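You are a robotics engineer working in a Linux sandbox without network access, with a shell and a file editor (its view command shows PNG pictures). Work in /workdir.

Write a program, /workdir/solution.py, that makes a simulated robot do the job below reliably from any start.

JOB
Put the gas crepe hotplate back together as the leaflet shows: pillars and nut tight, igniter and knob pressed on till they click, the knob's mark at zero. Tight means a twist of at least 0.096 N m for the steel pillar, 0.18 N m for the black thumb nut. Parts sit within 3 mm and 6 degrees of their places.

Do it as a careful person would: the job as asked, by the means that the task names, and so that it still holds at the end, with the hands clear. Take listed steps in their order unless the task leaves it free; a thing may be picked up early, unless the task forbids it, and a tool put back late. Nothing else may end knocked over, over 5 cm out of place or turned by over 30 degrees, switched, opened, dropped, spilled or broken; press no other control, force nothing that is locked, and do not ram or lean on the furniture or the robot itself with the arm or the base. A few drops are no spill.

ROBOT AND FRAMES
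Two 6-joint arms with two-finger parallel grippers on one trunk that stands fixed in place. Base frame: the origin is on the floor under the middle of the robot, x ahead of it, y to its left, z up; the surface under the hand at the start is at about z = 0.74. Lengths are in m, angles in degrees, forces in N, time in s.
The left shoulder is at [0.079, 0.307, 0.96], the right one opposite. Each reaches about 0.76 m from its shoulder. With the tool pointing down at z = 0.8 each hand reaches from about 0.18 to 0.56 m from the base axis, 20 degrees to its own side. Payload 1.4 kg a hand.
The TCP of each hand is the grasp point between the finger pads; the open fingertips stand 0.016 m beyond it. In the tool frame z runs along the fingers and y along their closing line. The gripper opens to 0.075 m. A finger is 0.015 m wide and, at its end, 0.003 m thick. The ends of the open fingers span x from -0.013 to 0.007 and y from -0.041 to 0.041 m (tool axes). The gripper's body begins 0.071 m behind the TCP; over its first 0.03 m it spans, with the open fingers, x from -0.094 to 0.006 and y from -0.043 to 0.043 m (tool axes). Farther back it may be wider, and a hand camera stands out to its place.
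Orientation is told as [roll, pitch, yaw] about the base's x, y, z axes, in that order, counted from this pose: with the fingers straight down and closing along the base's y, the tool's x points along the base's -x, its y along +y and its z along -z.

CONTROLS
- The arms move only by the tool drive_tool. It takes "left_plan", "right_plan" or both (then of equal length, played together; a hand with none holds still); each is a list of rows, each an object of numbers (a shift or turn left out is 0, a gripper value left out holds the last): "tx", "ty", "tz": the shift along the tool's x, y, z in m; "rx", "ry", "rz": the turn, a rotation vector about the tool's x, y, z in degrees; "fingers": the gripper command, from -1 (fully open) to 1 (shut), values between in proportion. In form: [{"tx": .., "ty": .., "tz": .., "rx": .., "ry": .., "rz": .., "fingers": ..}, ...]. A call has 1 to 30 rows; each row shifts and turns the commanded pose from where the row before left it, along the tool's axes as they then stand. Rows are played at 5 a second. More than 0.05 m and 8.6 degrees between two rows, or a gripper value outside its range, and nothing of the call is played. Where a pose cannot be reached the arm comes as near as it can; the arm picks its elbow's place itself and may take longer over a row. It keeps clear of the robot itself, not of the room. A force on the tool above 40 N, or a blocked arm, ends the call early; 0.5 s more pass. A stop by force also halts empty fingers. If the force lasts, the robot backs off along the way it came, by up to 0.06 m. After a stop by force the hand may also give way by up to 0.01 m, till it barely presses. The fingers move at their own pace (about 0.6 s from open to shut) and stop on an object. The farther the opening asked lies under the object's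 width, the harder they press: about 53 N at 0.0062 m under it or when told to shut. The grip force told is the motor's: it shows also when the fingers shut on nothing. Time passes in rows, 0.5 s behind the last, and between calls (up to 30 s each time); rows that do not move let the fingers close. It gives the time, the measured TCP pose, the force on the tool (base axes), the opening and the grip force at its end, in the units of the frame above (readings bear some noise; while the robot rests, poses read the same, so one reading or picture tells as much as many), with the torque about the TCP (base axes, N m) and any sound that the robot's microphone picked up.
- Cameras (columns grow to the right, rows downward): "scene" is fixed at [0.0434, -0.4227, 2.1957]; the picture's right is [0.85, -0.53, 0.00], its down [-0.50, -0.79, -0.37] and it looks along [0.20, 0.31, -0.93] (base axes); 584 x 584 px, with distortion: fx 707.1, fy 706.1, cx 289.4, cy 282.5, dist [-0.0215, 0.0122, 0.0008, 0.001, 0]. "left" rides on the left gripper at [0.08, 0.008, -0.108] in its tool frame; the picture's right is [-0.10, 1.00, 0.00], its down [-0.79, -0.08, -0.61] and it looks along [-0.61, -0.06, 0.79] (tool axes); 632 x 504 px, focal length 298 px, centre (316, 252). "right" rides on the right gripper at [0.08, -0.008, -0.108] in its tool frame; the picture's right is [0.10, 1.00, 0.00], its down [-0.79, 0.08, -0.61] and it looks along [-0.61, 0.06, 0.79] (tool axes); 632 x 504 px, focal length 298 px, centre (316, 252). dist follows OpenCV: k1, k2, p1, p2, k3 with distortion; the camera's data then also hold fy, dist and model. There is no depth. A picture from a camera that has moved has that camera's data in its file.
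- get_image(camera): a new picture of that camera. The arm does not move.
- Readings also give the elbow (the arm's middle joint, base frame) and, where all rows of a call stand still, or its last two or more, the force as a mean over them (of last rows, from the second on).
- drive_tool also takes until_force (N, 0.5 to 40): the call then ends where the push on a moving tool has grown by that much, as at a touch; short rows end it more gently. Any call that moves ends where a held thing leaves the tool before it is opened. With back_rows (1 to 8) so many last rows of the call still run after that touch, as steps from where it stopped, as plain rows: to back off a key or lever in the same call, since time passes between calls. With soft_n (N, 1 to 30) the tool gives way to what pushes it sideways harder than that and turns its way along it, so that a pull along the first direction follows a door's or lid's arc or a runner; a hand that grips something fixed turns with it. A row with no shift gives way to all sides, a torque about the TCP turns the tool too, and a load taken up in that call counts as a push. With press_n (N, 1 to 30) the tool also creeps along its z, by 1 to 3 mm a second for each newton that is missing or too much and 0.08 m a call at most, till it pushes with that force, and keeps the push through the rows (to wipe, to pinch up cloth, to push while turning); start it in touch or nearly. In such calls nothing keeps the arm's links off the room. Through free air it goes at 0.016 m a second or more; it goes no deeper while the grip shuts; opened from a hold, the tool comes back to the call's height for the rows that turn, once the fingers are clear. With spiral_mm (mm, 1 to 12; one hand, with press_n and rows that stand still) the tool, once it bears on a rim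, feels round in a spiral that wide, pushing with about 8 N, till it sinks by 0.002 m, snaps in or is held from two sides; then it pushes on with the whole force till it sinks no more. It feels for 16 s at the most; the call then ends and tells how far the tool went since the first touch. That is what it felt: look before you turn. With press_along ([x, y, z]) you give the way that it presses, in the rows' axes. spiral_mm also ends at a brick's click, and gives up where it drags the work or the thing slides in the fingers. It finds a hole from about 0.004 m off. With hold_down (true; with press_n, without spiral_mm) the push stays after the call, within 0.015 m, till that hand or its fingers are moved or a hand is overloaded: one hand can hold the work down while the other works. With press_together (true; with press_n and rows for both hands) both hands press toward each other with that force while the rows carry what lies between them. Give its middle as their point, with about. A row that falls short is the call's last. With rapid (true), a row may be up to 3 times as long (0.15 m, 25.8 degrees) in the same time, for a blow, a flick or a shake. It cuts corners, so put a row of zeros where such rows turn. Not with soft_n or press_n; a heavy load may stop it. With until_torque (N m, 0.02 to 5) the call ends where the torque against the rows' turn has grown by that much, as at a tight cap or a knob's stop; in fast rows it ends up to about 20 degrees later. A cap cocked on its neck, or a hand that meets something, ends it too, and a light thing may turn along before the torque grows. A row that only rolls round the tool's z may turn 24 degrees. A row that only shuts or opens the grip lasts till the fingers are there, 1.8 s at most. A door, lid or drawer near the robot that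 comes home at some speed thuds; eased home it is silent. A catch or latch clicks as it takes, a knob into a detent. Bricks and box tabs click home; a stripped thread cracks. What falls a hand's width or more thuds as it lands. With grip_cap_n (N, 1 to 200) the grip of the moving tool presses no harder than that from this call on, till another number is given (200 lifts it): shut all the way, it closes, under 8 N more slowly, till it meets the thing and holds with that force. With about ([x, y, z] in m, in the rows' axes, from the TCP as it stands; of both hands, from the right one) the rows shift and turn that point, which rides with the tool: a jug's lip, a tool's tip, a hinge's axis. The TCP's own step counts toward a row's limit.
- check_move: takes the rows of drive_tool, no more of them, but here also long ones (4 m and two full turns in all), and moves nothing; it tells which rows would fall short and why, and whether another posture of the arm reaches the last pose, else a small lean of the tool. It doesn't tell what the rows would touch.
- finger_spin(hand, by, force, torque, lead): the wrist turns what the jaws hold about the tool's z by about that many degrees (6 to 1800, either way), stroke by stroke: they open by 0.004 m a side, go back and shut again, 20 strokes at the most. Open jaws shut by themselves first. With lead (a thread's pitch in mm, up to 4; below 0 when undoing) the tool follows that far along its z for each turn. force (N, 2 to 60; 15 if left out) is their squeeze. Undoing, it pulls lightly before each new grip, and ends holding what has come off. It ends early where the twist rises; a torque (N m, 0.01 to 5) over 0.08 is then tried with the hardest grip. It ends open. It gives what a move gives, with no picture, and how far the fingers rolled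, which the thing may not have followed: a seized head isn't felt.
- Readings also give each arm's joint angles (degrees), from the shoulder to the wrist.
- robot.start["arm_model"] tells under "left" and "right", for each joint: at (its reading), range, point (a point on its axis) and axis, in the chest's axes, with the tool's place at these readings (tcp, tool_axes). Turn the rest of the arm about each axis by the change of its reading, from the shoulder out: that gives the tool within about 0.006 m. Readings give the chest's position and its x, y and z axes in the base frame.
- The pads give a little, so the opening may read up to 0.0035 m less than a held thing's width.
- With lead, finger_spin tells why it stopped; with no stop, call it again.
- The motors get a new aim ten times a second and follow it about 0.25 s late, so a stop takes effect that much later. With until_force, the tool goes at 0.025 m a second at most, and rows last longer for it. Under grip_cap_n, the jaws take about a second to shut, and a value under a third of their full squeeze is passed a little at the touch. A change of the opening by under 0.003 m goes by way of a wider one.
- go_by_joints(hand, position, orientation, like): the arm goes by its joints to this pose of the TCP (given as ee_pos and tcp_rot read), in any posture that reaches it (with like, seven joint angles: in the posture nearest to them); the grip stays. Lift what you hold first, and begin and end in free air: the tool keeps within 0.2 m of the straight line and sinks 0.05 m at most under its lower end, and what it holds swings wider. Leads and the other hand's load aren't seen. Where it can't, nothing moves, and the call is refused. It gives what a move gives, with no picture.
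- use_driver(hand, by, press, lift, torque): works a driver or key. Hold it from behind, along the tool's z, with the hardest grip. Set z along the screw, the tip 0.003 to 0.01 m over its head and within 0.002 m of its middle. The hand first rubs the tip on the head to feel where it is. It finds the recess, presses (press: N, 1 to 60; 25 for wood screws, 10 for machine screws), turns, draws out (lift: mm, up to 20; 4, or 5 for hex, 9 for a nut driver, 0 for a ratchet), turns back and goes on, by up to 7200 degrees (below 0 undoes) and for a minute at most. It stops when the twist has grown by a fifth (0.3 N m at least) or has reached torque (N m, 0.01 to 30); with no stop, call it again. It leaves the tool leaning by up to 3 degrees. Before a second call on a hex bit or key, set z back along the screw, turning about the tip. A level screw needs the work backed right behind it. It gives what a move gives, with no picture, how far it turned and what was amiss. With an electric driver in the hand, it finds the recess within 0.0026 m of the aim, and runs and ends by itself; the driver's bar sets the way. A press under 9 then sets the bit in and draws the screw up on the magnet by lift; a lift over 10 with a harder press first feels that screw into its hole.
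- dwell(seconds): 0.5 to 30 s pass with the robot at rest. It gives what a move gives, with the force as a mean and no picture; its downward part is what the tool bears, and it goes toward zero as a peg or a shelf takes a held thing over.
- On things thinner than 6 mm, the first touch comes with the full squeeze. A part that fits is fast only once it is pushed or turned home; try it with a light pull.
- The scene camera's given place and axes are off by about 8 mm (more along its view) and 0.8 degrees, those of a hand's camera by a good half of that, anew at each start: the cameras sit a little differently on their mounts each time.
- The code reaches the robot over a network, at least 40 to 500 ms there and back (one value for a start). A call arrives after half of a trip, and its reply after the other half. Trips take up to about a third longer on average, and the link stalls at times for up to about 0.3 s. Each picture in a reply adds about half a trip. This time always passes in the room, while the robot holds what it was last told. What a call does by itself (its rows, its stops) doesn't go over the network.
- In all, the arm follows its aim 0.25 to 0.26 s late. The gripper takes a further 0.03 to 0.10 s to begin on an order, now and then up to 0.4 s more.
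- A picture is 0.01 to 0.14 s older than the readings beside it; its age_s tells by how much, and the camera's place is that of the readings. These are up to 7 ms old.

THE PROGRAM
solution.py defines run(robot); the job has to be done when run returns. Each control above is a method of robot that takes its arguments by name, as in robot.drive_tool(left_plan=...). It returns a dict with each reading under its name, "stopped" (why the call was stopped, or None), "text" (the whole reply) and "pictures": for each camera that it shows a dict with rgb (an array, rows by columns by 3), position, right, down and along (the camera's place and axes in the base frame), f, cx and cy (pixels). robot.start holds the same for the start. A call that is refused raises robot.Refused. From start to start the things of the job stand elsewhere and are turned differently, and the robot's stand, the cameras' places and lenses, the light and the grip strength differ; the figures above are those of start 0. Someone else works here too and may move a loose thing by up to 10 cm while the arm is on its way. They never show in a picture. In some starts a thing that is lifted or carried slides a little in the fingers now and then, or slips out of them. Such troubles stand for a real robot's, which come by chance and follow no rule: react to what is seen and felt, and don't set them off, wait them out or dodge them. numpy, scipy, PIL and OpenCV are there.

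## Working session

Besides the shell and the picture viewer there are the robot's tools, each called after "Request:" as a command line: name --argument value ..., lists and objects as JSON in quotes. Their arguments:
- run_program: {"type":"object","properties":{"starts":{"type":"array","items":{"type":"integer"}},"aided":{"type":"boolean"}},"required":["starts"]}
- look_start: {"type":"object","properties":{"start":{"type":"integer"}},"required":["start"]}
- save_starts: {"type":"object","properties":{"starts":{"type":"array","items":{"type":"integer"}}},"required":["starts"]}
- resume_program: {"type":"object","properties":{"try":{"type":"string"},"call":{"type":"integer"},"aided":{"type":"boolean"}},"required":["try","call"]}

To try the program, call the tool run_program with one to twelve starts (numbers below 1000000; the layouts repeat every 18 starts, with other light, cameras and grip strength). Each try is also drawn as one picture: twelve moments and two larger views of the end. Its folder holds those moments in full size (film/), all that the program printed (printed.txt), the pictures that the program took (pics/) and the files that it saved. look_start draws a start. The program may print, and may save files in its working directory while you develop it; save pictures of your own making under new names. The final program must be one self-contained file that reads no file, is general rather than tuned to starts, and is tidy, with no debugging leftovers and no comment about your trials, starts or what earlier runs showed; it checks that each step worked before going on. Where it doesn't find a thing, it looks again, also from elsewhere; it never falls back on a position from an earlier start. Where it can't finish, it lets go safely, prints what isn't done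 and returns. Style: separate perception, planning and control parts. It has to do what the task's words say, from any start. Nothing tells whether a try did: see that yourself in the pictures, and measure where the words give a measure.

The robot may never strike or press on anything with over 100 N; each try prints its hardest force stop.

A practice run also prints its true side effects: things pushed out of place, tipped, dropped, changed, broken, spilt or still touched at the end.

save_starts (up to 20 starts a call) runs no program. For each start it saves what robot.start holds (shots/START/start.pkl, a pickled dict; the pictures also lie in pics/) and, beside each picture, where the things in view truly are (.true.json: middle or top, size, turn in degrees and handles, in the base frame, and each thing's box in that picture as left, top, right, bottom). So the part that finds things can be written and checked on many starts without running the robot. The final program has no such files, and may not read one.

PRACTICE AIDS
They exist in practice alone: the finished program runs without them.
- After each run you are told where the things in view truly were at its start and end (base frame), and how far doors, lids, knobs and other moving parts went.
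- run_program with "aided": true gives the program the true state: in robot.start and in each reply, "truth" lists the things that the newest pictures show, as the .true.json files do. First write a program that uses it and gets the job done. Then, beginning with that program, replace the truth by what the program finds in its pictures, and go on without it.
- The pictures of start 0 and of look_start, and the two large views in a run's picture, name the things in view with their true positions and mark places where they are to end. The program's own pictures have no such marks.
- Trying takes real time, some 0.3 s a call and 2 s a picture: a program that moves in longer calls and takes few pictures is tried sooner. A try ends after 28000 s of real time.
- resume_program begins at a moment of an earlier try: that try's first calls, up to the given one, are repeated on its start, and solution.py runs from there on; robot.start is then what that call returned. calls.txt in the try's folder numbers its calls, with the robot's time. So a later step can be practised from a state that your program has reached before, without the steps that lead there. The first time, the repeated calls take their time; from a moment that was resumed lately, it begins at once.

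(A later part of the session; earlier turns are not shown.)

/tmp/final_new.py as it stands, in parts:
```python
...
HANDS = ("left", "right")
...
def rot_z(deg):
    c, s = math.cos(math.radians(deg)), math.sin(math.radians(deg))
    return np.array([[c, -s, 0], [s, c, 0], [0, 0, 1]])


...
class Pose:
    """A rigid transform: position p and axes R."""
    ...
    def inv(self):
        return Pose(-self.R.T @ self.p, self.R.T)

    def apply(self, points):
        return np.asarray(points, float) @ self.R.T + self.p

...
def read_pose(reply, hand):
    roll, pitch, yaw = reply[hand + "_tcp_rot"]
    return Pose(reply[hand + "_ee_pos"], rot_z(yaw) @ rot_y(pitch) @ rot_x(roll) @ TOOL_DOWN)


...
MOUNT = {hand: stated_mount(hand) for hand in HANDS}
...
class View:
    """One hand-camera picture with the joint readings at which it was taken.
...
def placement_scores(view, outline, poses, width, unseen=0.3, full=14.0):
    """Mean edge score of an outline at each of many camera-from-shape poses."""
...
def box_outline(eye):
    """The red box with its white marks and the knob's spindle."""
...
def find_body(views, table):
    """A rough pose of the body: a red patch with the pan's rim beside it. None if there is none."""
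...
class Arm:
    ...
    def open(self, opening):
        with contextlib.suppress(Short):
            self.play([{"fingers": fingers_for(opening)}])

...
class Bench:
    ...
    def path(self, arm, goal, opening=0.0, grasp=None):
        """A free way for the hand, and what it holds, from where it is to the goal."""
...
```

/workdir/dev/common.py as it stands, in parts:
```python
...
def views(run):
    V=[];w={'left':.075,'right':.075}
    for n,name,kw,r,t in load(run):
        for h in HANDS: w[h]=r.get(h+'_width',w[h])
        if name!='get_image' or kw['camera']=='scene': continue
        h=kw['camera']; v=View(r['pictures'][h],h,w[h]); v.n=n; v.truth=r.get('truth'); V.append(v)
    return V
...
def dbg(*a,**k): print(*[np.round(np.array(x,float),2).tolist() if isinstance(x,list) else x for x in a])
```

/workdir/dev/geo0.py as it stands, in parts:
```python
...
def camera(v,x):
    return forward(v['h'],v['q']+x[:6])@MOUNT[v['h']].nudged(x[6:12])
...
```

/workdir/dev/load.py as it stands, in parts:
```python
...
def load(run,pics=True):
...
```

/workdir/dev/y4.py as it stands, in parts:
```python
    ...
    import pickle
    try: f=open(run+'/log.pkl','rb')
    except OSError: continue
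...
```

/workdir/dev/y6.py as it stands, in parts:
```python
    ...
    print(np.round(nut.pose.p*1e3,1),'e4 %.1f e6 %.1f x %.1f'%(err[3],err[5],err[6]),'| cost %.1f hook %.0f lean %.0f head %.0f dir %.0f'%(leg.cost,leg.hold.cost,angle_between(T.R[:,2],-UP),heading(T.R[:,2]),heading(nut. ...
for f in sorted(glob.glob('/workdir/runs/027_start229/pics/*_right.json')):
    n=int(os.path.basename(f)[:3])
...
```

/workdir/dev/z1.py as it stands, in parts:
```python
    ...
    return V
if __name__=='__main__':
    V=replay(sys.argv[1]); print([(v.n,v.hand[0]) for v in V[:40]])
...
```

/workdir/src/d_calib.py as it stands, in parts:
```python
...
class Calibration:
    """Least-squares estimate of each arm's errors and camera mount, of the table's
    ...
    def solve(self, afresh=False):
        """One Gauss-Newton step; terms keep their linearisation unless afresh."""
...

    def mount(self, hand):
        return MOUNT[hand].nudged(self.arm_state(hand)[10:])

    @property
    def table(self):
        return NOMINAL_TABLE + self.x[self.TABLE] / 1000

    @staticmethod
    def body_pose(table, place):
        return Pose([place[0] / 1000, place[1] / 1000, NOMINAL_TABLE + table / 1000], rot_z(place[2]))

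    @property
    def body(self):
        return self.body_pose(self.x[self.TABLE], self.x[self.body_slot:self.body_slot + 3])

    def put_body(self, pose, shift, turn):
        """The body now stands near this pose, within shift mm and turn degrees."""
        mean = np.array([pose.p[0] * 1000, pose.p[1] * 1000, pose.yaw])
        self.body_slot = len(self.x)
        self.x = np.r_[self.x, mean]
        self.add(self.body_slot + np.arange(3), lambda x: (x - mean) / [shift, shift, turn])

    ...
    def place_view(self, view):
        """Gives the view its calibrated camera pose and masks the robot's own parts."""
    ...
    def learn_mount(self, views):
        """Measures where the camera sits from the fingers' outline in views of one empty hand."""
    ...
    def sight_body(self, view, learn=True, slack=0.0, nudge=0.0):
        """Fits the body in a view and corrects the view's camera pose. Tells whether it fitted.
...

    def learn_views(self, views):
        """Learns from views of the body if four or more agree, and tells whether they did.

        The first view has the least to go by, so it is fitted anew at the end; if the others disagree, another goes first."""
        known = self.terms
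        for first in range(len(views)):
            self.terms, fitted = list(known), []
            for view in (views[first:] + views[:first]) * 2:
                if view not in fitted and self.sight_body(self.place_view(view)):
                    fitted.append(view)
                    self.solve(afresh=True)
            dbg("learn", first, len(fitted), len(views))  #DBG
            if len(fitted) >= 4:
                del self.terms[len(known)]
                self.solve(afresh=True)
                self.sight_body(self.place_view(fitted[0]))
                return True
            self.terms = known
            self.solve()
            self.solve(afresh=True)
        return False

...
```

```bash
cd /workdir/dev; cp -r ../src /tmp/src_bak_1815; cat > z2e.py <<'EOF'
import sys; sys.path.insert(0,'/workdir/dev')
from ed import *
print(open('/workdir/dev/ed.py').read())
EOF
python3 z2e.py; python3 - <<'EOF'
p='/workdir/src/d_calib.py'; s=open(p).read()
a=s.index('    def learn_views'); b=s.index('    @staticmethod\n    def search_body')
s=s[:a]+'''    def stray_turn(self, views):
        """How far the red box, in all these views together, is seen turned about the pan from where it is thought to be."""
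        body, turns = self.body, np.arange(-25, 25.1, 0.5)
        scores = sum(placement_scores(view, box_outline(body.inv().apply(view.camera.p)),
                                      [view.camera.inv() @ body @ Pose(R=rot_z(turn)) for turn in turns], 1.5) for view in views)
        dbg("turn", turns[np.argmax(scores)], "%.2f %.2f %.2f" % (scores.max(), scores[50], scores[np.abs(turns - turns[np.argmax(scores)]) > 2].max()))  #DBG
        return turns[np.argmax(scores)]

    def learn_views(self, views):
        """Learns from views of the body if four or more agree, and tells whether they did.

        The first view has the least to go by, so it is fitted anew at the end; if the others disagree, another goes first.
        The round pan fits at any turn, so the box has to bear the result out."""
        for first in range(len(views)):
            known, fitted = list(self.terms), []
            for view in (views[first:] + views[:first]) * 2:
                if view not in fitted and self.sight_body(self.place_view(view)):
                    fitted.append(view)
                    self.solve(afresh=True)
            dbg("learn", first, len(fitted), len(views))  #DBG
            turn = self.stray_turn(fitted) if len(fitted) >= 4 else None
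            if turn is not None and abs(turn) < 1.2:
                del self.terms[len(known)]
                self.solve(afresh=True)
                self.sight_body(self.place_view(fitted[0]))
                return True
            body, self.terms = self.body, known
            self.solve()
            self.solve(afresh=True)
            if turn is not None:
                self.put_body(body @ Pose(R=rot_z(turn)), 12, 1.5)
        return False

'''+s[b:]
open(p,'w').write(s)
EOF
cat > z2.py <<'EOF'
import os; os.environ['OMP_NUM_THREADS']='1'; os.environ['OPENBLAS_NUM_THREADS']='1'
from common import *
import common,pickle,time
from multiprocessing import Pool
cv2.setNumThreads(1)
def first_views(d,upto=56):
    L=[]
    with open(d+'/log.pkl','rb') as f:
        while True:
            try: e=pickle.load(f)
            except Exception: break
            if e[0]>upto: break
            L.append(e)
    st=L[0][3]; w={h:st[h+'_width'] for h in HANDS}; adv={}
    def dec(p): p=dict(p); p['rgb']=cv2.imdecode(p['rgb'],1); return p
    for h in HANDS:
        cam=View(dec(st['pictures'][h]),h,0.0).camera; off=cam.p-(read_pose(st,h)@MOUNT[h]).p; adv[h]=off@cam.R[:,2]
    V=[]
    for n,name,kw,r,t in L:
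        for h in HANDS: w[h]=r.get(h+'_width',w[h])
        if name=='get_image' and kw['camera'] in HANDS:
            h=kw['camera']; v=View(dec(r['pictures'][h]),h,w[h],adv[h]); v.n=n
            if V and V[-1].hand==h and n-V[-1].n<=2 and np.abs(V[-1].q-v.q).max()<3: V[-1]=v
            else: V.append(v)
    return V
def job(d):
    out=[]; common.dbg=lambda *a,**k: out.append(' '.join(map(str,a)))
    try:
        V=first_views(d); C=Calibration()
        for v in V: C.place_view(v)
        A=[v for v in V[2:] if v.hand=='left'][:5]; B=[v for v in V[2:] if v.hand=='right'][:5]
        C.learn_mount(A); r=find_body(A[:2],C.table) or find_body(V[:2],C.table); out.append('rough %.1f'%r.yaw)
        C.put_body(r@Pose(R=rot_z(float(sys.argv[1])*np.sign(r.yaw))),15,6); out.append('%s yaw %.1f'%(C.learn_views(A),C.body.yaw))
        if len(sys.argv)<4: C.learn_mount(B); out.append('%s yaw %.1f'%(C.learn_views(B),C.body.yaw))
    except Exception as e: out.append(repr(e))
    n=int(d.split('start')[1]); return '%s L%d | '%(d[-13:],n%18)+' | '.join(out)
if __name__=='__main__':
    D=[os.path.dirname(p) for p in sorted(glob.glob('/workdir/runs/'+sys.argv[2]+'/log.pkl'))]
    with Pool(2) as p:
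        for s in p.imap(job,D): print(s,flush=True)
EOF
time python3 z2.py 0 '0[23][0346]_*'
```

```text
def sub(f,a,b,n=1):
    s=open('/workdir/src/'+f).read(); assert a in s,(f,a); open('/workdir/src/'+f,'w').write(s.replace(a,b,n))
def cut(f,a,b,new):
    """replace from marker a up to (not including) marker b (None: end of file)"""
    s=open('/workdir/src/'+f).read(); i=s.index(a); j=len(s) if b is None else s.index(b,i+1); open('/workdir/src/'+f,'w').write(s[:i]+new+s[j:])

/024_start200 L2 | rough -22.9 | learn 0 5 5 | turn 0.5 3.27 3.23 1.27 | True yaw -0.0 | learn 0 5 5 | turn 0.0 4.61 4.61 1.03 | True yaw 0.2
/024_start201 L3 | rough 3.2 | learn 0 5 5 | turn 0.0 3.87 3.87 1.61 | True yaw -0.2 | learn 0 5 5 | turn 0.0 3.98 3.98 1.14 | True yaw -0.2
/024_start202 L4 | rough 8.9 | learn 0 5 5 | turn 0.5 2.72 2.56 1.40 | True yaw 0.5 | learn 0 5 5 | turn 0.0 3.89 3.89 1.14 | True yaw 0.6
/024_start203 L5 | rough -8.9 | learn 0 5 5 | turn -0.5 3.67 3.63 1.60 | True yaw -1.3 | learn 0 5 5 | turn 0.0 3.87 3.87 1.60 | True yaw -1.1
/024_start204 L6 | rough -2.9 | learn 0 5 5 | turn 0.0 3.48 3.48 1.36 | True yaw -2.9 | learn 0 5 5 | turn 0.0 4.22 4.22 1.67 | True yaw -2.8
/024_start205 L7 | rough 1.3 | learn 0 5 5 | turn 0.0 3.32 3.32 1.23 | True yaw -0.0 | learn 0 5 5 | turn 0.0 3.55 3.55 1.35 | True yaw -0.4
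/024_start206 L8 | rough 1.2 | learn 0 5 5 | turn 0.0 4.67 4.67 1.19 | True yaw 0.6 | learn 0 5 5 | turn 0.0 4.32 4.32 1.15 | True yaw 0.3
/024_start207 L9 | rough 6.3 | learn 0 5 5 | turn 0.0 3.31 3.31 1.46 | True yaw 0.5 | learn 0 5 5 | turn 0.0 3.08 3.08 1.43 | True yaw 0.2
/024_start208 L10 | rough 3.2 | learn 0 5 5 | turn 0.0 3.69 3.69 1.21 | True yaw -1.0 | learn 0 5 5 | turn 0.0 3.70 3.70 1.34 | True yaw -1.0
/024_start209 L11 | rough 5.9 | learn 0 5 5 | turn 0.0 2.73 2.73 1.42 | True yaw -1.6 | learn 0 5 5 | turn 0.0 3.88 3.88 1.25 | True yaw -1.5
/024_start210 L12 | rough 1.2 | learn 0 5 5 | turn 0.0 3.27 3.27 1.40 | True yaw -0.9 | learn 0 5 5 | turn 0.0 3.98 3.98 1.40 | True yaw -0.5
/024_start211 L13 | rough 6.1 | learn 0 5 5 | turn 0.0 3.50 3.50 1.64 | True yaw 2.1 | learn 0 5 5 | turn 0.0 2.48 2.48 1.36 | True yaw 1.4
/026_start212 L14 | rough 4.3 | learn 0 5 5 | turn 0.0 2.50 2.50 1.56 | True yaw -2.3 | learn 0 5 5 | turn 0.0 4.05 4.05 1.20 | True yaw -2.3
/026_start213 L15 | rough 11.4 | learn 0 5 5 | turn 0.0 3.36 3.36 1.42 | True yaw 3.6 | learn 0 5 5 | turn 0.0 3.55 3.55 1.19 | True yaw 3.1
/026_start214 L16 | rough 2.9 | learn 0 5 5 | turn 0.0 3.26 3.26 1.35 | True yaw 1.9 | learn 0 5 5 | turn 0.0 4.86 4.86 1.35 | True yaw 1.6
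/026_start215 L17 | rough -1.1 | learn 0 5 5 | turn 0.0 3.86 3.86 1.45 | True yaw 2.6 | learn 0 5 5 | turn 0.0 2.63 2.63 1.35 | True yaw 2.5
/026_start216 L0 | rough 1.2 | learn 0 5 5 | turn 0.0 3.42 3.42 1.43 | True yaw -3.0 | learn 0 5 5 | turn 0.0 3.53 3.53 1.42 | True yaw -3.0
/026_start217 L1 | rough 3.5 | learn 0 5 5 | turn 0.5 3.36 3.36 1.29 | True yaw -0.2 | learn 0 5 5 | turn 0.0 4.03 4.03 1.34 | True yaw -0.2
/026_start218 L2 | rough -23.2 | learn 0 5 5 | turn 0.0 3.31 3.31 1.36 | True yaw -0.2 | learn 0 5 5 | turn 0.0 4.68 4.68 1.10 | True yaw -0.1
/026_start219 L3 | rough -3.7 | learn 0 5 5 | turn 0.0 4.57 4.57 1.33 | True yaw -0.4 | learn 0 5 5 | turn 0.0 3.80 3.80 1.19 | True yaw -0.2
/026_start220 L4 | rough 6.5 | learn 0 5 5 | turn 0.0 3.31 3.31 1.39 | True yaw 0.2 | learn 0 5 5 | turn 0.0 3.38 3.38 1.30 | True yaw 0.4
/026_start221 L5 | rough -1.4 | learn 0 5 5 | turn -0.5 2.88 2.65 1.49 | True yaw -1.2 | learn 0 5 5 | turn 0.0 3.76 3.76 1.62 | True yaw -1.0
/026_start222 L6 | rough -4.1 | learn 0 5 5 | turn 0.0 3.47 3.47 1.34 | True yaw -3.0 | learn 0 5 5 | turn 0.0 4.16 4.16 1.56 | True yaw -3.0
/026_start223 L7 | rough 1.2 | learn 0 5 5 | turn 0.0 3.37 3.37 1.31 | True yaw 0.0 | learn 0 5 5 | turn 0.0 3.55 3.55 1.26 | True yaw -0.4
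030_start1003 L13 | rough 1.3 | learn 0 5 5 | turn 0.5 2.59 2.53 1.72 | True yaw 2.2 | learn 0 4 5 | turn 0.0 1.53 1.53 1.08 | True yaw 1.2
030_start1004 L14 | rough -6.6 | learn 0 5 5 | turn 0.0 4.19 4.19 1.43 | True yaw -2.6 | learn 0 5 5 | turn 0.0 3.95 3.95 1.28 | True yaw -2.5
030_start1010 L2 | rough -16.9 | learn 0 5 5 | turn 6.0 2.97 1.33 1.41 | learn 1 5 5 | turn 0.5 3.30 3.29 1.45 | True yaw 0.7 | learn 0 5 5 | turn 0.0 4.73 4.73 1.07 | True yaw 0.5
030_start1011 L3 | rough -5.9 | learn 0 5 5 | turn 0.0 4.15 4.15 1.37 | True yaw -0.1 | learn 0 5 5 | turn 0.0 4.09 4.09 1.20 | True yaw -0.0
030_start1021 L13 | rough 1.2 | learn 0 5 5 | turn 0.0 4.21 4.21 1.21 | True yaw 1.9 | learn 0 5 5 | turn 0.0 2.53 2.53 1.50 | True yaw 1.1
030_start1039 L13 | rough -4.1 | learn 0 5 5 | turn 0.0 4.64 4.64 1.10 | True yaw 1.6 | learn 0 5 5 | turn 0.0 2.89 2.89 1.27 | True yaw 0.3
real	0m18.537s
user	0m34.014s
sys	0m1.216s
```

```bash
cd /workdir/dev; time python3 z2.py 14 '0[23][0346]_*' x | cut -c1-220; python3 z2.py 4 '02[1-6]_start*[0-9]' x | grep -a "L2 " | cut -c1-220
```

```text
/024_start200 L2 | rough -22.9 | learn 0 5 5 | turn 25.0 3.51 1.28 1.28 | learn 1 5 5 | turn 0.0 4.47 4.47 1.34 | True yaw 0.9
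/024_start201 L3 | rough 3.2 | learn 0 3 5 | learn 1 5 5 | turn 0.0 3.47 3.47 1.55 | True yaw -0.1
/024_start202 L4 | rough 8.9 | learn 0 4 5 | turn 0.0 1.84 1.84 1.26 | True yaw -0.2
/024_start203 L5 | rough -8.9 | learn 0 5 5 | turn -0.5 3.57 3.38 1.52 | True yaw -1.5
/024_start204 L6 | rough -2.9 | learn 0 5 5 | turn 0.0 3.47 3.47 1.35 | True yaw -3.1
/024_start205 L7 | rough 1.3 | learn 0 4 5 | turn -0.5 2.17 2.11 1.07 | True yaw 0.5
/024_start206 L8 | rough 1.2 | learn 0 5 5 | turn 0.0 3.85 3.85 1.19 | True yaw 0.8
/024_start207 L9 | rough 6.3 | learn 0 3 5 | learn 1 5 5 | turn 0.0 3.34 3.34 1.45 | True yaw 0.7
/024_start208 L10 | rough 3.2 | learn 0 2 5 | learn 1 4 5 | turn 0.0 2.38 2.38 0.95 | True yaw -0.0
/024_start209 L11 | rough 5.9 | learn 0 5 5 | turn 1.5 2.55 1.61 1.44 | learn 1 5 5 | turn 0.5 2.63 2.48 1.42 | True yaw -1.2
/024_start210 L12 | rough 1.2 | learn 0 5 5 | turn -18.5 3.19 0.79 1.40 | learn 1 5 5 | turn -0.5 3.18 3.16 1.36 | True yaw -0.9
/024_start211 L13 | rough 6.1 | learn 0 5 5 | turn -0.5 2.97 2.88 1.57 | True yaw 2.6
/026_start212 L14 | rough 4.3 | learn 0 5 5 | turn 0.0 2.50 2.50 1.56 | True yaw -2.1
/026_start213 L15 | rough 11.4 | learn 0 5 5 | turn -0.5 3.06 3.05 1.38 | True yaw 3.0
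/026_start214 L16 | rough 2.9 | learn 0 5 5 | turn 0.5 2.62 2.45 1.31 | True yaw 2.6
/026_start215 L17 | rough -1.1 | learn 0 5 5 | turn 0.0 3.29 3.29 1.34 | True yaw 2.2
/026_start216 L0 | rough 1.2 | learn 0 5 5 | turn 0.0 3.47 3.47 1.39 | True yaw -2.8
/026_start217 L1 | rough 3.5 | learn 0 5 5 | turn 0.5 3.42 3.33 1.33 | True yaw 0.1
/026_start218 L2 | rough -23.2 | learn 0 5 5 | turn 19.0 1.31 1.24 1.28 | learn 1 5 5 | turn 25.0 2.89 1.26 1.36 | learn 2 5 5 | turn -0.5 3.37 3.12 1.36 | True yaw 1.1
/026_start219 L3 | rough -3.7 | learn 0 2 5 | learn 1 5 5 | turn 0.5 4.11 4.10 1.29 | True yaw -0.4
/026_start220 L4 | rough 6.5 | learn 0 4 5 | turn -0.5 2.23 2.12 1.42 | True yaw -1.5
/026_start221 L5 | rough -1.4 | learn 0 5 5 | turn -0.5 2.76 2.59 1.34 | True yaw -1.4
/026_start222 L6 | rough -4.1 | learn 0 5 5 | turn 0.0 3.45 3.45 1.36 | True yaw -3.2
/026_start223 L7 | rough 1.2 | learn 0 3 5 | learn 1 5 5 | turn -0.5 3.47 3.28 1.14 | True yaw 0.2
030_start1003 L13 | rough 1.3 | learn 0 5 5 | turn 1.0 3.05 2.29 1.61 | True yaw 2.3
030_start1004 L14 | rough -6.6 | learn 0 4 5 | turn 0.0 2.27 2.27 1.24 | True yaw -1.6
030_start1010 L2 | rough -16.9 | learn 0 5 5 | turn 24.5 3.18 1.25 1.55 | learn 1 5 5 | turn 0.5 3.30 3.30 1.45 | True yaw 0.7
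030_start1011 L3 | rough -5.9 | learn 0 3 5 | learn 1 5 5 | turn 0.0 4.03 4.03 1.36 | True yaw -0.5
030_start1021 L13 | rough 1.2 | learn 0 5 5 | turn 0.0 3.93 3.93 1.14 | True yaw 2.1
030_start1039 L13 | rough -4.1 | learn 0 4 5 | turn 0.5 2.07 2.00 0.78 | True yaw 1.8
/022_start164 L2 | rough -5.9 | learn 0 5 5 | turn 0.0 3.55 3.55 1.26 | True yaw 1.1
/024_start200 L2 | rough -22.9 | learn 0 5 5 | turn 25.0 4.34 1.24 1.29 | learn 1 5 5 | turn 0.0 4.47 4.47 1.34 | True yaw 0.9
/026_start218 L2 | rough -23.2 | learn 0 5 5 | turn 25.0 3.19 1.26 1.40 | learn 1 5 5 | turn 0.0 3.45 3.45 1.32 | True yaw 0.6
real	0m13.038s
user	0m24.351s
sys	0m0.703s
```

```bash
cd /workdir/runs; python3 - <<'EOF'
import cv2,numpy as np
ims=[cv2.imread('030_start1011/dbg/%03d.jpg'%k) for k in (6,7,8,9,10,12)]
ims=[cv2.resize(i,None,fx=.7,fy=.7,interpolation=cv2.INTER_AREA) for i in ims]
cv2.imwrite('/workdir/view/b.png',np.vstack([np.hstack(ims[k:k+2]) for k in (0,2,4)]))
EOF
grep -a -H -A8 "== .* drag" 02[1-6]*/trace.txt | grep -a "drag\|search\|down" | cut -c1-170
```

```text
021_start139/trace.txt:679 1658s == black thumb nut right False drag cost 11.4 lean 53/53 [ 775.5 -166.6  739.5] [ 746.5 -159.2  739.5] 
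021_start139/trace.txt-685 1674s down [-0.2 -0.3 -1.2 -0.   0.   0.1] q [ 11.9  81.2  42.6  -1.6  80.7 -93.6] 
021_start139/trace.txt-686 1676s drag from [-1.9 -1.3 -2.  -0.1  0.7 -0.2] [-10.5, -2.2, 4.5] 
021_start139/trace.txt-688 1682s drag to [-30.4   4.1  -2.4  -0.3   0.6  -0.4] [-29.1   7.5   0. ] [-0.6, -0.9, 2.2] 
021_start139/trace.txt:701 1704s == black thumb nut right False drag cost 10.8 lean 53/53 [ 772.9 -169.2  741.4] [ 719.7 -155.3  741.4] 
021_start139/trace.txt-708 1722s down [ 0.1  0.2  0.7  0.1 -0.1 -0. ] q [ 14.4  84.4  34.8   2.7  90.7 -85.8] 
021_start139/trace.txt-709 1723s drag from [-3.1 -0.5 -3.9 -0.2  1.3  0. ] [1.5, 0.0, 2.2] 
021_start139/trace.txt-711 1729s drag to [-59.4  14.6 -17.3  -0.5   2.4   1.4] [-53.2  13.9   0. ] [-3.3, -0.3, 2.5] 
021_start139/trace.txt:724 1750s == black thumb nut right False drag cost 11.2 lean 53/53 [ 777.7 -169.7  741.4] [ 724.5 -155.7  741.4] 
021_start139/trace.txt:739 1780s == black thumb nut right False drag cost 10.9 lean 53/53 [ 782.4 -168.3  741.5] [ 752.9 -173.7  741.5] 
021_start139/trace.txt-747 1802s down [-0.1 -0.3  0.1  0.1  0.1 -0.1] q [ 11.8  83.3  36.9   2.1  80.7 -93.4] 
021_start139/trace.txt-748 1804s drag from [-2.8 -0.1 -4.6  0.1  0.8 -0.2] [-4.8, -0.7, 3.2] 
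021_start139/trace.txt-750 1809s drag to [-38.2  -8.2 -17.8  -0.6   2.5  -0.2] [-29.5  -5.4   0. ] [0.0, -0.3, 1.9] 
021_start139/trace.txt:752 1812s == black thumb nut right False drag cost 10.4 lean 48/48 [ 742.9 -175.3  741.7] [ 688.8 -185.2  741.7] 
021_start141/trace.txt:331 928s == copper sleeve right False drag cost 9.8 lean 63/63 [ 795.3 -135.7  740.4] [ 741.7 -147.7  740.4] 
021_start141/trace.txt-339 952s down [ 0.7 -0.5  1.8  0.1 -0.3  0.1] q [  12.6   86.4   39.1   -9.9   74.6 -100. ] 
021_start141/trace.txt-340 954s drag from [-0.9 -1.  -1.8 -0.2  0.4 -0.2] [-3.1, -0.6, 4.7] 
021_start141/trace.txt-342 960s drag to [-53.4 -11.6  -1.8  -0.    0.1   0. ] [-53.7 -12.    0. ] [2.1, 1.4, 2.3] 
022_start178/trace.txt:277 882s == copper sleeve right False drag cost 9.6 lean 57/57 [ 792.8 -288.2  740.6] [ 737.8 -289.1  740.6] 
022_start178/trace.txt-286 917s down [ 1.7  0.1  5.1 -0.  -0.4  0.1] q [-0.7 82.8 40.3 -0.4 97.2 95.3] 
022_start178/trace.txt:295 938s == copper sleeve right False drag cost 9.6 lean 57/57 [ 794.8 -289.2  741.5] [ 739.8 -290.   741.5] 
022_start178/trace.txt-302 964s down [ 0.3 -0.9  1.8 -0.1 -0.2 -0. ] q [  -0.2   83.1   40.2    0.9   72.6 -101.1] 
022_start178/trace.txt-303 967s drag from [-1.   0.8 -0.9 -0.1  0.9  0.1] [8.3, -0.8, 1.0] 
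022_start178/trace.txt-305 975s drag to [-54.5  -0.7  -3.3   0.    0.3  -0. ] [-55.   -0.8   0. ] [2.5, 0.5, 2.4] 
023_start183/trace.txt:369 975s == copper sleeve right False drag cost 9.8 lean 57/57 [753.2 -53.9 740.7] [701.3 -72.3 740.7] 
023_start183/trace.txt-379 997s down [ 0.5 -0.9  0.1  0.  -0.1 -0.1] q [16.1 87.1 32.6  2.6 88.1 84.3] 
023_start183/trace.txt-380 999s drag from [-0.9 -0.2 -0.9 -0.  -0.  -0.1] [3.0, -0.4, 2.3] 
023_start183/trace.txt-382 1005s drag to [-61.  -19.4 -19.8  -1.    2.5   0.1] [-51.8 -18.4   0. ] [3.1, 1.3, 0.5] 
023_start183/trace.txt:401 1042s == copper sleeve right False drag cost 9.5 lean 53/53 [736.8 -58.8 740.7] [685.  -77.2 740.7] 
023_start183/trace.txt-410 1067s down [ 1.4  0.2  2.8  0.2 -0.3 -0. ] q [16.1 80.8 41.8  3.4 88.2 84. ] 
023_start183/trace.txt-411 1069s drag from [ 1.  -1.2  2.4  0.3 -0.2 -0.1] [-9.8, -2.3, 6.7] 
023_start183/trace.txt-413 1075s drag to [-61.4 -20.1 -19.3  -1.1   2.9  -0.1] [-51.8 -18.5   0. ] [0.0, -0.1, 0.5] 
023_start183/trace.txt:533 1284s == copper sleeve right False drag cost 9.6 lean 52/52 [738.7 -53.8 741.4] [687.  -72.6 741.4] 
023_start183/trace.txt-552 1328s search star burner 3 [ 402.3 -464.7  740.6] 0.0 tru [ 2.4  0.  -0.5] T0 Y-27 z0 
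023_start192/trace.txt:619 1393s == brass flame cap left False drag cost 9.9 lean 48/48 [723.1  66.5 739.5] [694.9  76.4 739.5] 
023_start192/trace.txt-626 1414s down [-0.   0.3 -0.5 -0.2 -0.   0.1] q [ 21.6  80.1  41.1  13.8  83.8 -97.3] 
023_start192/trace.txt-627 1415s drag from [-1.  -1.7  0.8  0.3 -0.1 -0.3] [5.4, -1.7, 1.4] 
023_start192/trace.txt-629 1421s drag to [-34.8  12.9 -15.4   0.6   2.   -0.2] [-28.3  10.    0. ] [1.0, 0.2, 1.5] 
023_start192/trace.txt:643 1451s == brass flame cap left False drag cost 9.9 lean 48/48 [725.   66.1 739.5] [696.7  76.  739.5] 
023_start192/trace.txt-649 1467s down [-0.6 -0.8  1.2 -0.2 -0.  -0.1] q [ 21.7  80.2  40.4  14.4  83.6 -97.4] 
023_start192/trace.txt-650 1469s drag from [-0.4  0.5 -0.5  0.3  0.2  0. ] [-3.1, 1.7, 2.9] 
023_start192/trace.txt-652 1475s drag to [-34.2  12.5 -16.5   0.8   1.9  -0.1] [-28.3  10.    0. ] [2.4, -0.5, 0.1] 
023_start192/trace.txt:666 1504s == brass flame cap left False drag cost 9.9 lean 48/48 [725.3  66.1 739.5] [697.   76.  739.5] 
023_start192/trace.txt-675 1529s down [-0.1 -0.6 -0.8  0.1  0.  -0.1] q [ 21.7  80.9  39.3  15.   83.8 -97.5] 
023_start192/trace.txt-676 1530s drag from [-0.8 -0.2 -1.   0.   0.2  0.1] [-5.9, 1.2, 4.2] 
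023_start192/trace.txt-678 1536s drag to [-34.7  12.7 -16.6   0.8   2.   -0.1] [-28.3  10.    0. ] [2.3, -1.4, 1.0] 
023_start192/trace.txt:694 1566s == brass flame cap left False drag cost 9.9 lean 48/48 [725.5  65.8 739.5] [697.2  75.7 739.5] 
023_start192/trace.txt-701 1585s down [ 0.1  0.4 -0.3 -0.1 -0.1 -0. ] q [ 21.7  81.3  38.4  15.3  83.8 -97.3] 
023_start192/trace.txt-702 1587s drag from [ 0.8 -0.4 -0.3 -0.1 -0.3 -0.1] [2.4, -0.8, 3.2] 
023_start192/trace.txt-704 1592s drag to [-34.8  11.5 -16.9   0.8   1.7  -0.1] [-28.3  10.    0. ] [-6.5, 1.8, 3.2] 
023_start192/trace.txt:723 1632s == brass flame cap left False drag cost 9.9 lean 48/48 [725.8  65.6 739.5] [697.5  75.5 739.5] 
023_start192/trace.txt-729 1648s down [ 0.1  0.   1.3 -0.  -0.1 -0.1] q [ 21.6  81.3  38.   15.6  83.7 -97.5] 
023_start192/trace.txt-730 1650s drag from [-2.  -1.  -0.2  0.2  0.5 -0.2] [3.8, -1.3, 2.1] 
023_start192/trace.txt-732 1655s drag to [-34.3  12.4 -16.8   0.8   1.9   0. ] [-28.3  10.    0. ] [1.6, -1.1, 1.7] 
023_start192/trace.txt:746 1681s == brass flame cap left False drag cost 10.0 lean 48/48 [727.1  65.  739.5] [698.8  74.9 739.5] 
023_start192/trace.txt-752 1697s down [ 0.4 -0.5  0.1 -0.3 -0.4 -0.1] q [ 21.7  81.9  37.4  15.3  83.6 -97.4] 
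023_start192/trace.txt-753 1699s drag from [-0.8 -0.9 -0.5  0.1  0.2 -0. ] [-11.2, 4.3, 4.8] 
023_start192/trace.txt-755 1704s drag to [-34.2  14.  -15.5   0.9   2.2   0.2] [-28.3  10.    0. ] [5.9, -2.8, 0.9] 
023_start192/trace.txt:769 1732s == brass flame cap left False drag cost 10.0 lean 53/53 [729.6  63.1 739.5] [701.3  73.1 739.5] 
023_start192/trace.txt-775 1748s down [-0.2 -0.6  1.5 -0.1 -0.1  0. ] q [ 24.2  81.8  41.4   6.7  93.4 -89.1] 
023_start192/trace.txt-776 1750s drag from [-0.1 -1.5  1.3 -0.1 -0.2 -0.2] [8.6, -3.7, 0.7] 
023_start192/trace.txt-778 1756s drag to [-32.9  13.1 -15.9   0.6   1.7  -0.1] [-28.3  10.    0. ] [1.5, -0.9, 1.7] 
023_start193/trace.txt:431 1187s == black thumb nut right False drag cost 11.4 lean 63/63 [ 774.  -169.4  742.8] [ 744.5 -174.8  742.8] 
023_start193/trace.txt-438 1209s down [ 0.4  0.2  0.7  0.1 -0.1  0. ] q [   3.4   85.5   39.7   -4.    46.8 -114.7] 
023_start193/trace.txt-439 1211s drag from [-0.5 -1.9 -1.4 -0.2  0.2 -0.2] [4.4, 1.1, 1.5] 
023_start193/trace.txt-441 1218s drag to [-27.1  -7.4  -0.7  -0.3  -0.5  -0.4] [-29.5  -5.4   0. ] [2.7, 0.5, 1.6] 
023_start193/trace.txt:454 1250s == black thumb nut right False drag cost 10.8 lean 53/53 [ 760.7 -169.7  742.8] [ 715.9 -201.7  742.8] 
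023_start193/trace.txt-462 1280s down [ 0.1  0.7  1.8 -0.1 -0.4  0. ] q [ 3.8 80.6 43.3 -1.  74.5 80.8] 
023_start193/trace.txt-463 1282s drag from [ 1.4 -0.2 -0.7 -0.  -0.6 -0.3] [-1.8, 0.9, 3.1] 
023_start193/trace.txt-465 1288s drag to [-49.2 -34.2 -14.2  -0.7   1.6  -0.8] [-44.8 -32.    0. ] [1.4, 0.8, 1.1] 
023_start193/trace.txt:478 1324s == black thumb nut right False drag cost 9.6 lean 48/48 [ 753.5 -170.7  743.7] [ 699.5 -180.8  743.7] 
023_start193/trace.txt:494 1370s == black thumb nut right False drag cost 11.5 lean 53/53 [ 761.9 -169.8  744. ] [ 717.1 -201.7  744. ] 
023_start193/trace.txt-504 1406s down [-0.2 -0.9  0.4 -0.2  0.3 -0.2] q [ 3.7 80.9 42.7 -0.1 74.6 80.8] 
023_start193/trace.txt-505 1407s drag from [ 0.8 -1.2  0.1 -0.   0.  -0.2] [3.0, 0.6, 1.9] 
023_start193/trace.txt-507 1414s drag to [-48.2 -35.2 -13.1  -0.5   1.8  -1.3] [-44.8 -31.9   0. ] [8.6, 0.1, -1.2] 
023_start195/trace.txt:365 942s == copper sleeve right False drag cost 9.8 lean 63/63 [ 795.3 -135.1  740.9] [ 741.6 -147.1  740.9] 
023_start195/trace.txt-375 970s down [-0.7  0.3 -2.6  0.   0.3  0.1] q [ 12.3  85.7  40.5 -10.   73.8 -99.8] 
023_start195/trace.txt-376 972s drag from [-1.  -0.7 -2.7  0.1  0.2 -0.1] [5.7, 1.0, 1.2] 
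023_start195/trace.txt-378 978s drag to [-54.7 -12.2  -3.1   0.   -0.    0.1] [-53.7 -12.    0. ] [2.0, 0.2, 1.4] 
023_start196/trace.txt:310 779s == copper sleeve right False drag cost 9.6 lean 57/57 [ 795.8 -288.2  740.2] [ 740.9 -289.1  740.2] 
023_start196/trace.txt-318 801s down [-1.7  0.7 -2.4 -0.   0.2  0. ] q [-0.6 83.  41.5 -1.3 97.3 95.1] 
023_start196/trace.txt-319 803s drag from [-1.6  1.6 -2.1  0.   1.   0.2] [-10.6, -1.1, 4.9] 
023_start196/trace.txt-321 809s drag to [-54.9  -2.2  -2.9  -0.    0.2   0.1] [-55.   -0.9   0. ] [3.3, 1.0, 0.3] 
024_start201/trace.txt:338 806s == copper sleeve right False drag cost 12.7 lean 65/65 [755.3 -56.3 740.5] [716.  -94.7 740.5] 
024_start201/trace.txt-346 829s down [-0.2 -0.2 -1.3 -0.1  0.   0.1] q [  16.6   88.8   35.6   -5.7   61.1 -109.3] 
024_start201/trace.txt-347 831s drag from [-1.  -0.3 -1.5 -0.3  0.3  0. ] [-1.5, -1.0, 3.5] 
024_start201/trace.txt-349 836s drag to [-39.4 -38.6  -1.7  -0.1   0.3  -0.5] [-39.4 -38.4   0. ] [1.6, 0.9, 2.1] 
024_start210/trace.txt:511 1328s == brass flame cap left False drag cost 11.9 lean 57/57 [725.4  65.  740.5] [697.1  75.  740.5] 
024_start210/trace.txt-518 1350s down [ 0.8 -0.5  1.3  0.1 -0.1 -0.1] q [ 26.1  87.5  33.1   6.  103.4 -82.8] 
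024_start210/trace.txt-519 1352s drag from [-0.3 -0.8 -0.   0.1 -0.  -0.1] [-1.8, 0.5, 2.8] 
024_start210/trace.txt-521 1359s drag to [-25.4   8.8   0.8  -0.3  -0.4  -0.3] [-28.3  10.    0. ] [2.8, -0.2, 2.1] 
024_start210/trace.txt-529 1374s search brass flame cap 3 [701.5  75.6 740.5] 0.0 tru [ 0.9  0.4 -0.1] T0 Y119 z0 
024_start210/trace.txt:539 1388s == brass flame cap left False drag cost 10.4 lean 48/48 [702.1  73.6 740.6] [673.8  83.5 740.6] 
024_start210/trace.txt-547 1415s down [ 1.5  0.1  2.9 -0.1 -0.5  0. ] q [ 23.7  79.1  44.8  10.3  92.9 -89.3] 
024_start210/trace.txt-548 1417s drag from [-0.1 -1.9  2.1 -0.1 -0.2 -0.2] [-4.2, 3.5, 4.0] 
024_start210/trace.txt-550 1423s drag to [-25.6   9.1   2.3  -0.4  -0.8  -0.3] [-28.3  10.    0. ] [1.7, 0.1, 1.7] 
026_start213/trace.txt:371 929s == copper sleeve right False drag cost 13.2 lean 65/65 [ 798.7 -133.7  740.2] [ 745.  -145.8  740.2] 
026_start213/trace.txt-381 952s down [ 0.7  0.2  1.8  0.1  0.2 -0.3] q [ 15.2  86.9  39.3 -13.1  85.8 -93. ] 
026_start213/trace.txt-382 954s drag from [-0.7  0.7 -3.1 -0.4  0.6 -0. ] [-11.4, -2.2, 6.7] 
026_start213/trace.txt-386 961s drag to [-51.9 -13.   -2.3  -0.2  -0.2   0.1] [-53.7 -12.1   0. ] [3.7, 0.5, 3.4] 
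026_start213/trace.txt:500 1188s == black thumb nut right False drag cost 9.6 lean 57/57 [ 774.2 -210.3  741.8] [ 719.6 -217.2  741.8] 
026_start213/trace.txt-507 1211s down [ 1.   0.2  0.1  0.1 -0.2  0.2] q [ 11.2  82.   45.   -6.5  90.7 -90.7] 
026_start213/trace.txt-508 1212s drag from [0.  0.2 0.5 0.  0.1 0.1] [-1.3, 0.3, 3.4] 
026_start213/trace.txt-510 1218s drag to [-52.   -6.6   1.4   0.2  -0.4   0.2] [-54.6  -6.9   0. ] [1.1, -1.4, 2.3] 
026_start213/trace.txt-518 1232s search black thumb nut 3 [ 721.3 -217.7  740.3] 0.0 tru [ 0.9 -2.   0. ] T0 Y-153 z0 
026_start214/trace.txt:293 752s == copper sleeve right False drag cost 10.7 lean 63/63 [ 797.1 -287.5  740.4] [ 742.1 -288.5  740.4] 
026_start214/trace.txt-301 770s down [ 0.8 -0.1 -0.1  0.2 -0.2  0.1] q [-0.8 88.6 35.7 -7.3 97.5 94.4] 
026_start214/trace.txt-302 772s drag from [-2.   0.2 -1.1  0.1  0.5  0.1] [-0.7, -0.8, 3.0] 
026_start214/trace.txt-304 778s drag to [-54.2  -0.5   0.1   0.2  -0.1  -0.1] [-55.   -0.9   0. ] [2.9, -0.6, 1.8] 
026_start219/trace.txt:347 842s == copper sleeve right False drag cost 13.0 lean 65/65 [754.  -55.1 740.6] [714.8 -93.6 740.6] 
026_start219/trace.txt-356 862s down [-0.1  0.  -2.1  0.  -0.   0.1] q [  16.5   89.4   34.6   -5.4   60.9 -109.6] 
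026_start219/trace.txt-357 864s drag from [-0.8  0.9 -1.1 -0.1  0.1  0.2] [9.7, 3.3, -1.4] 
026_start219/trace.txt-359 870s drag to [-39.  -38.6  -1.1  -0.2  -0.2  -0.3] [-39.3 -38.5   0. ] [2.2, 1.3, 1.8] 
```

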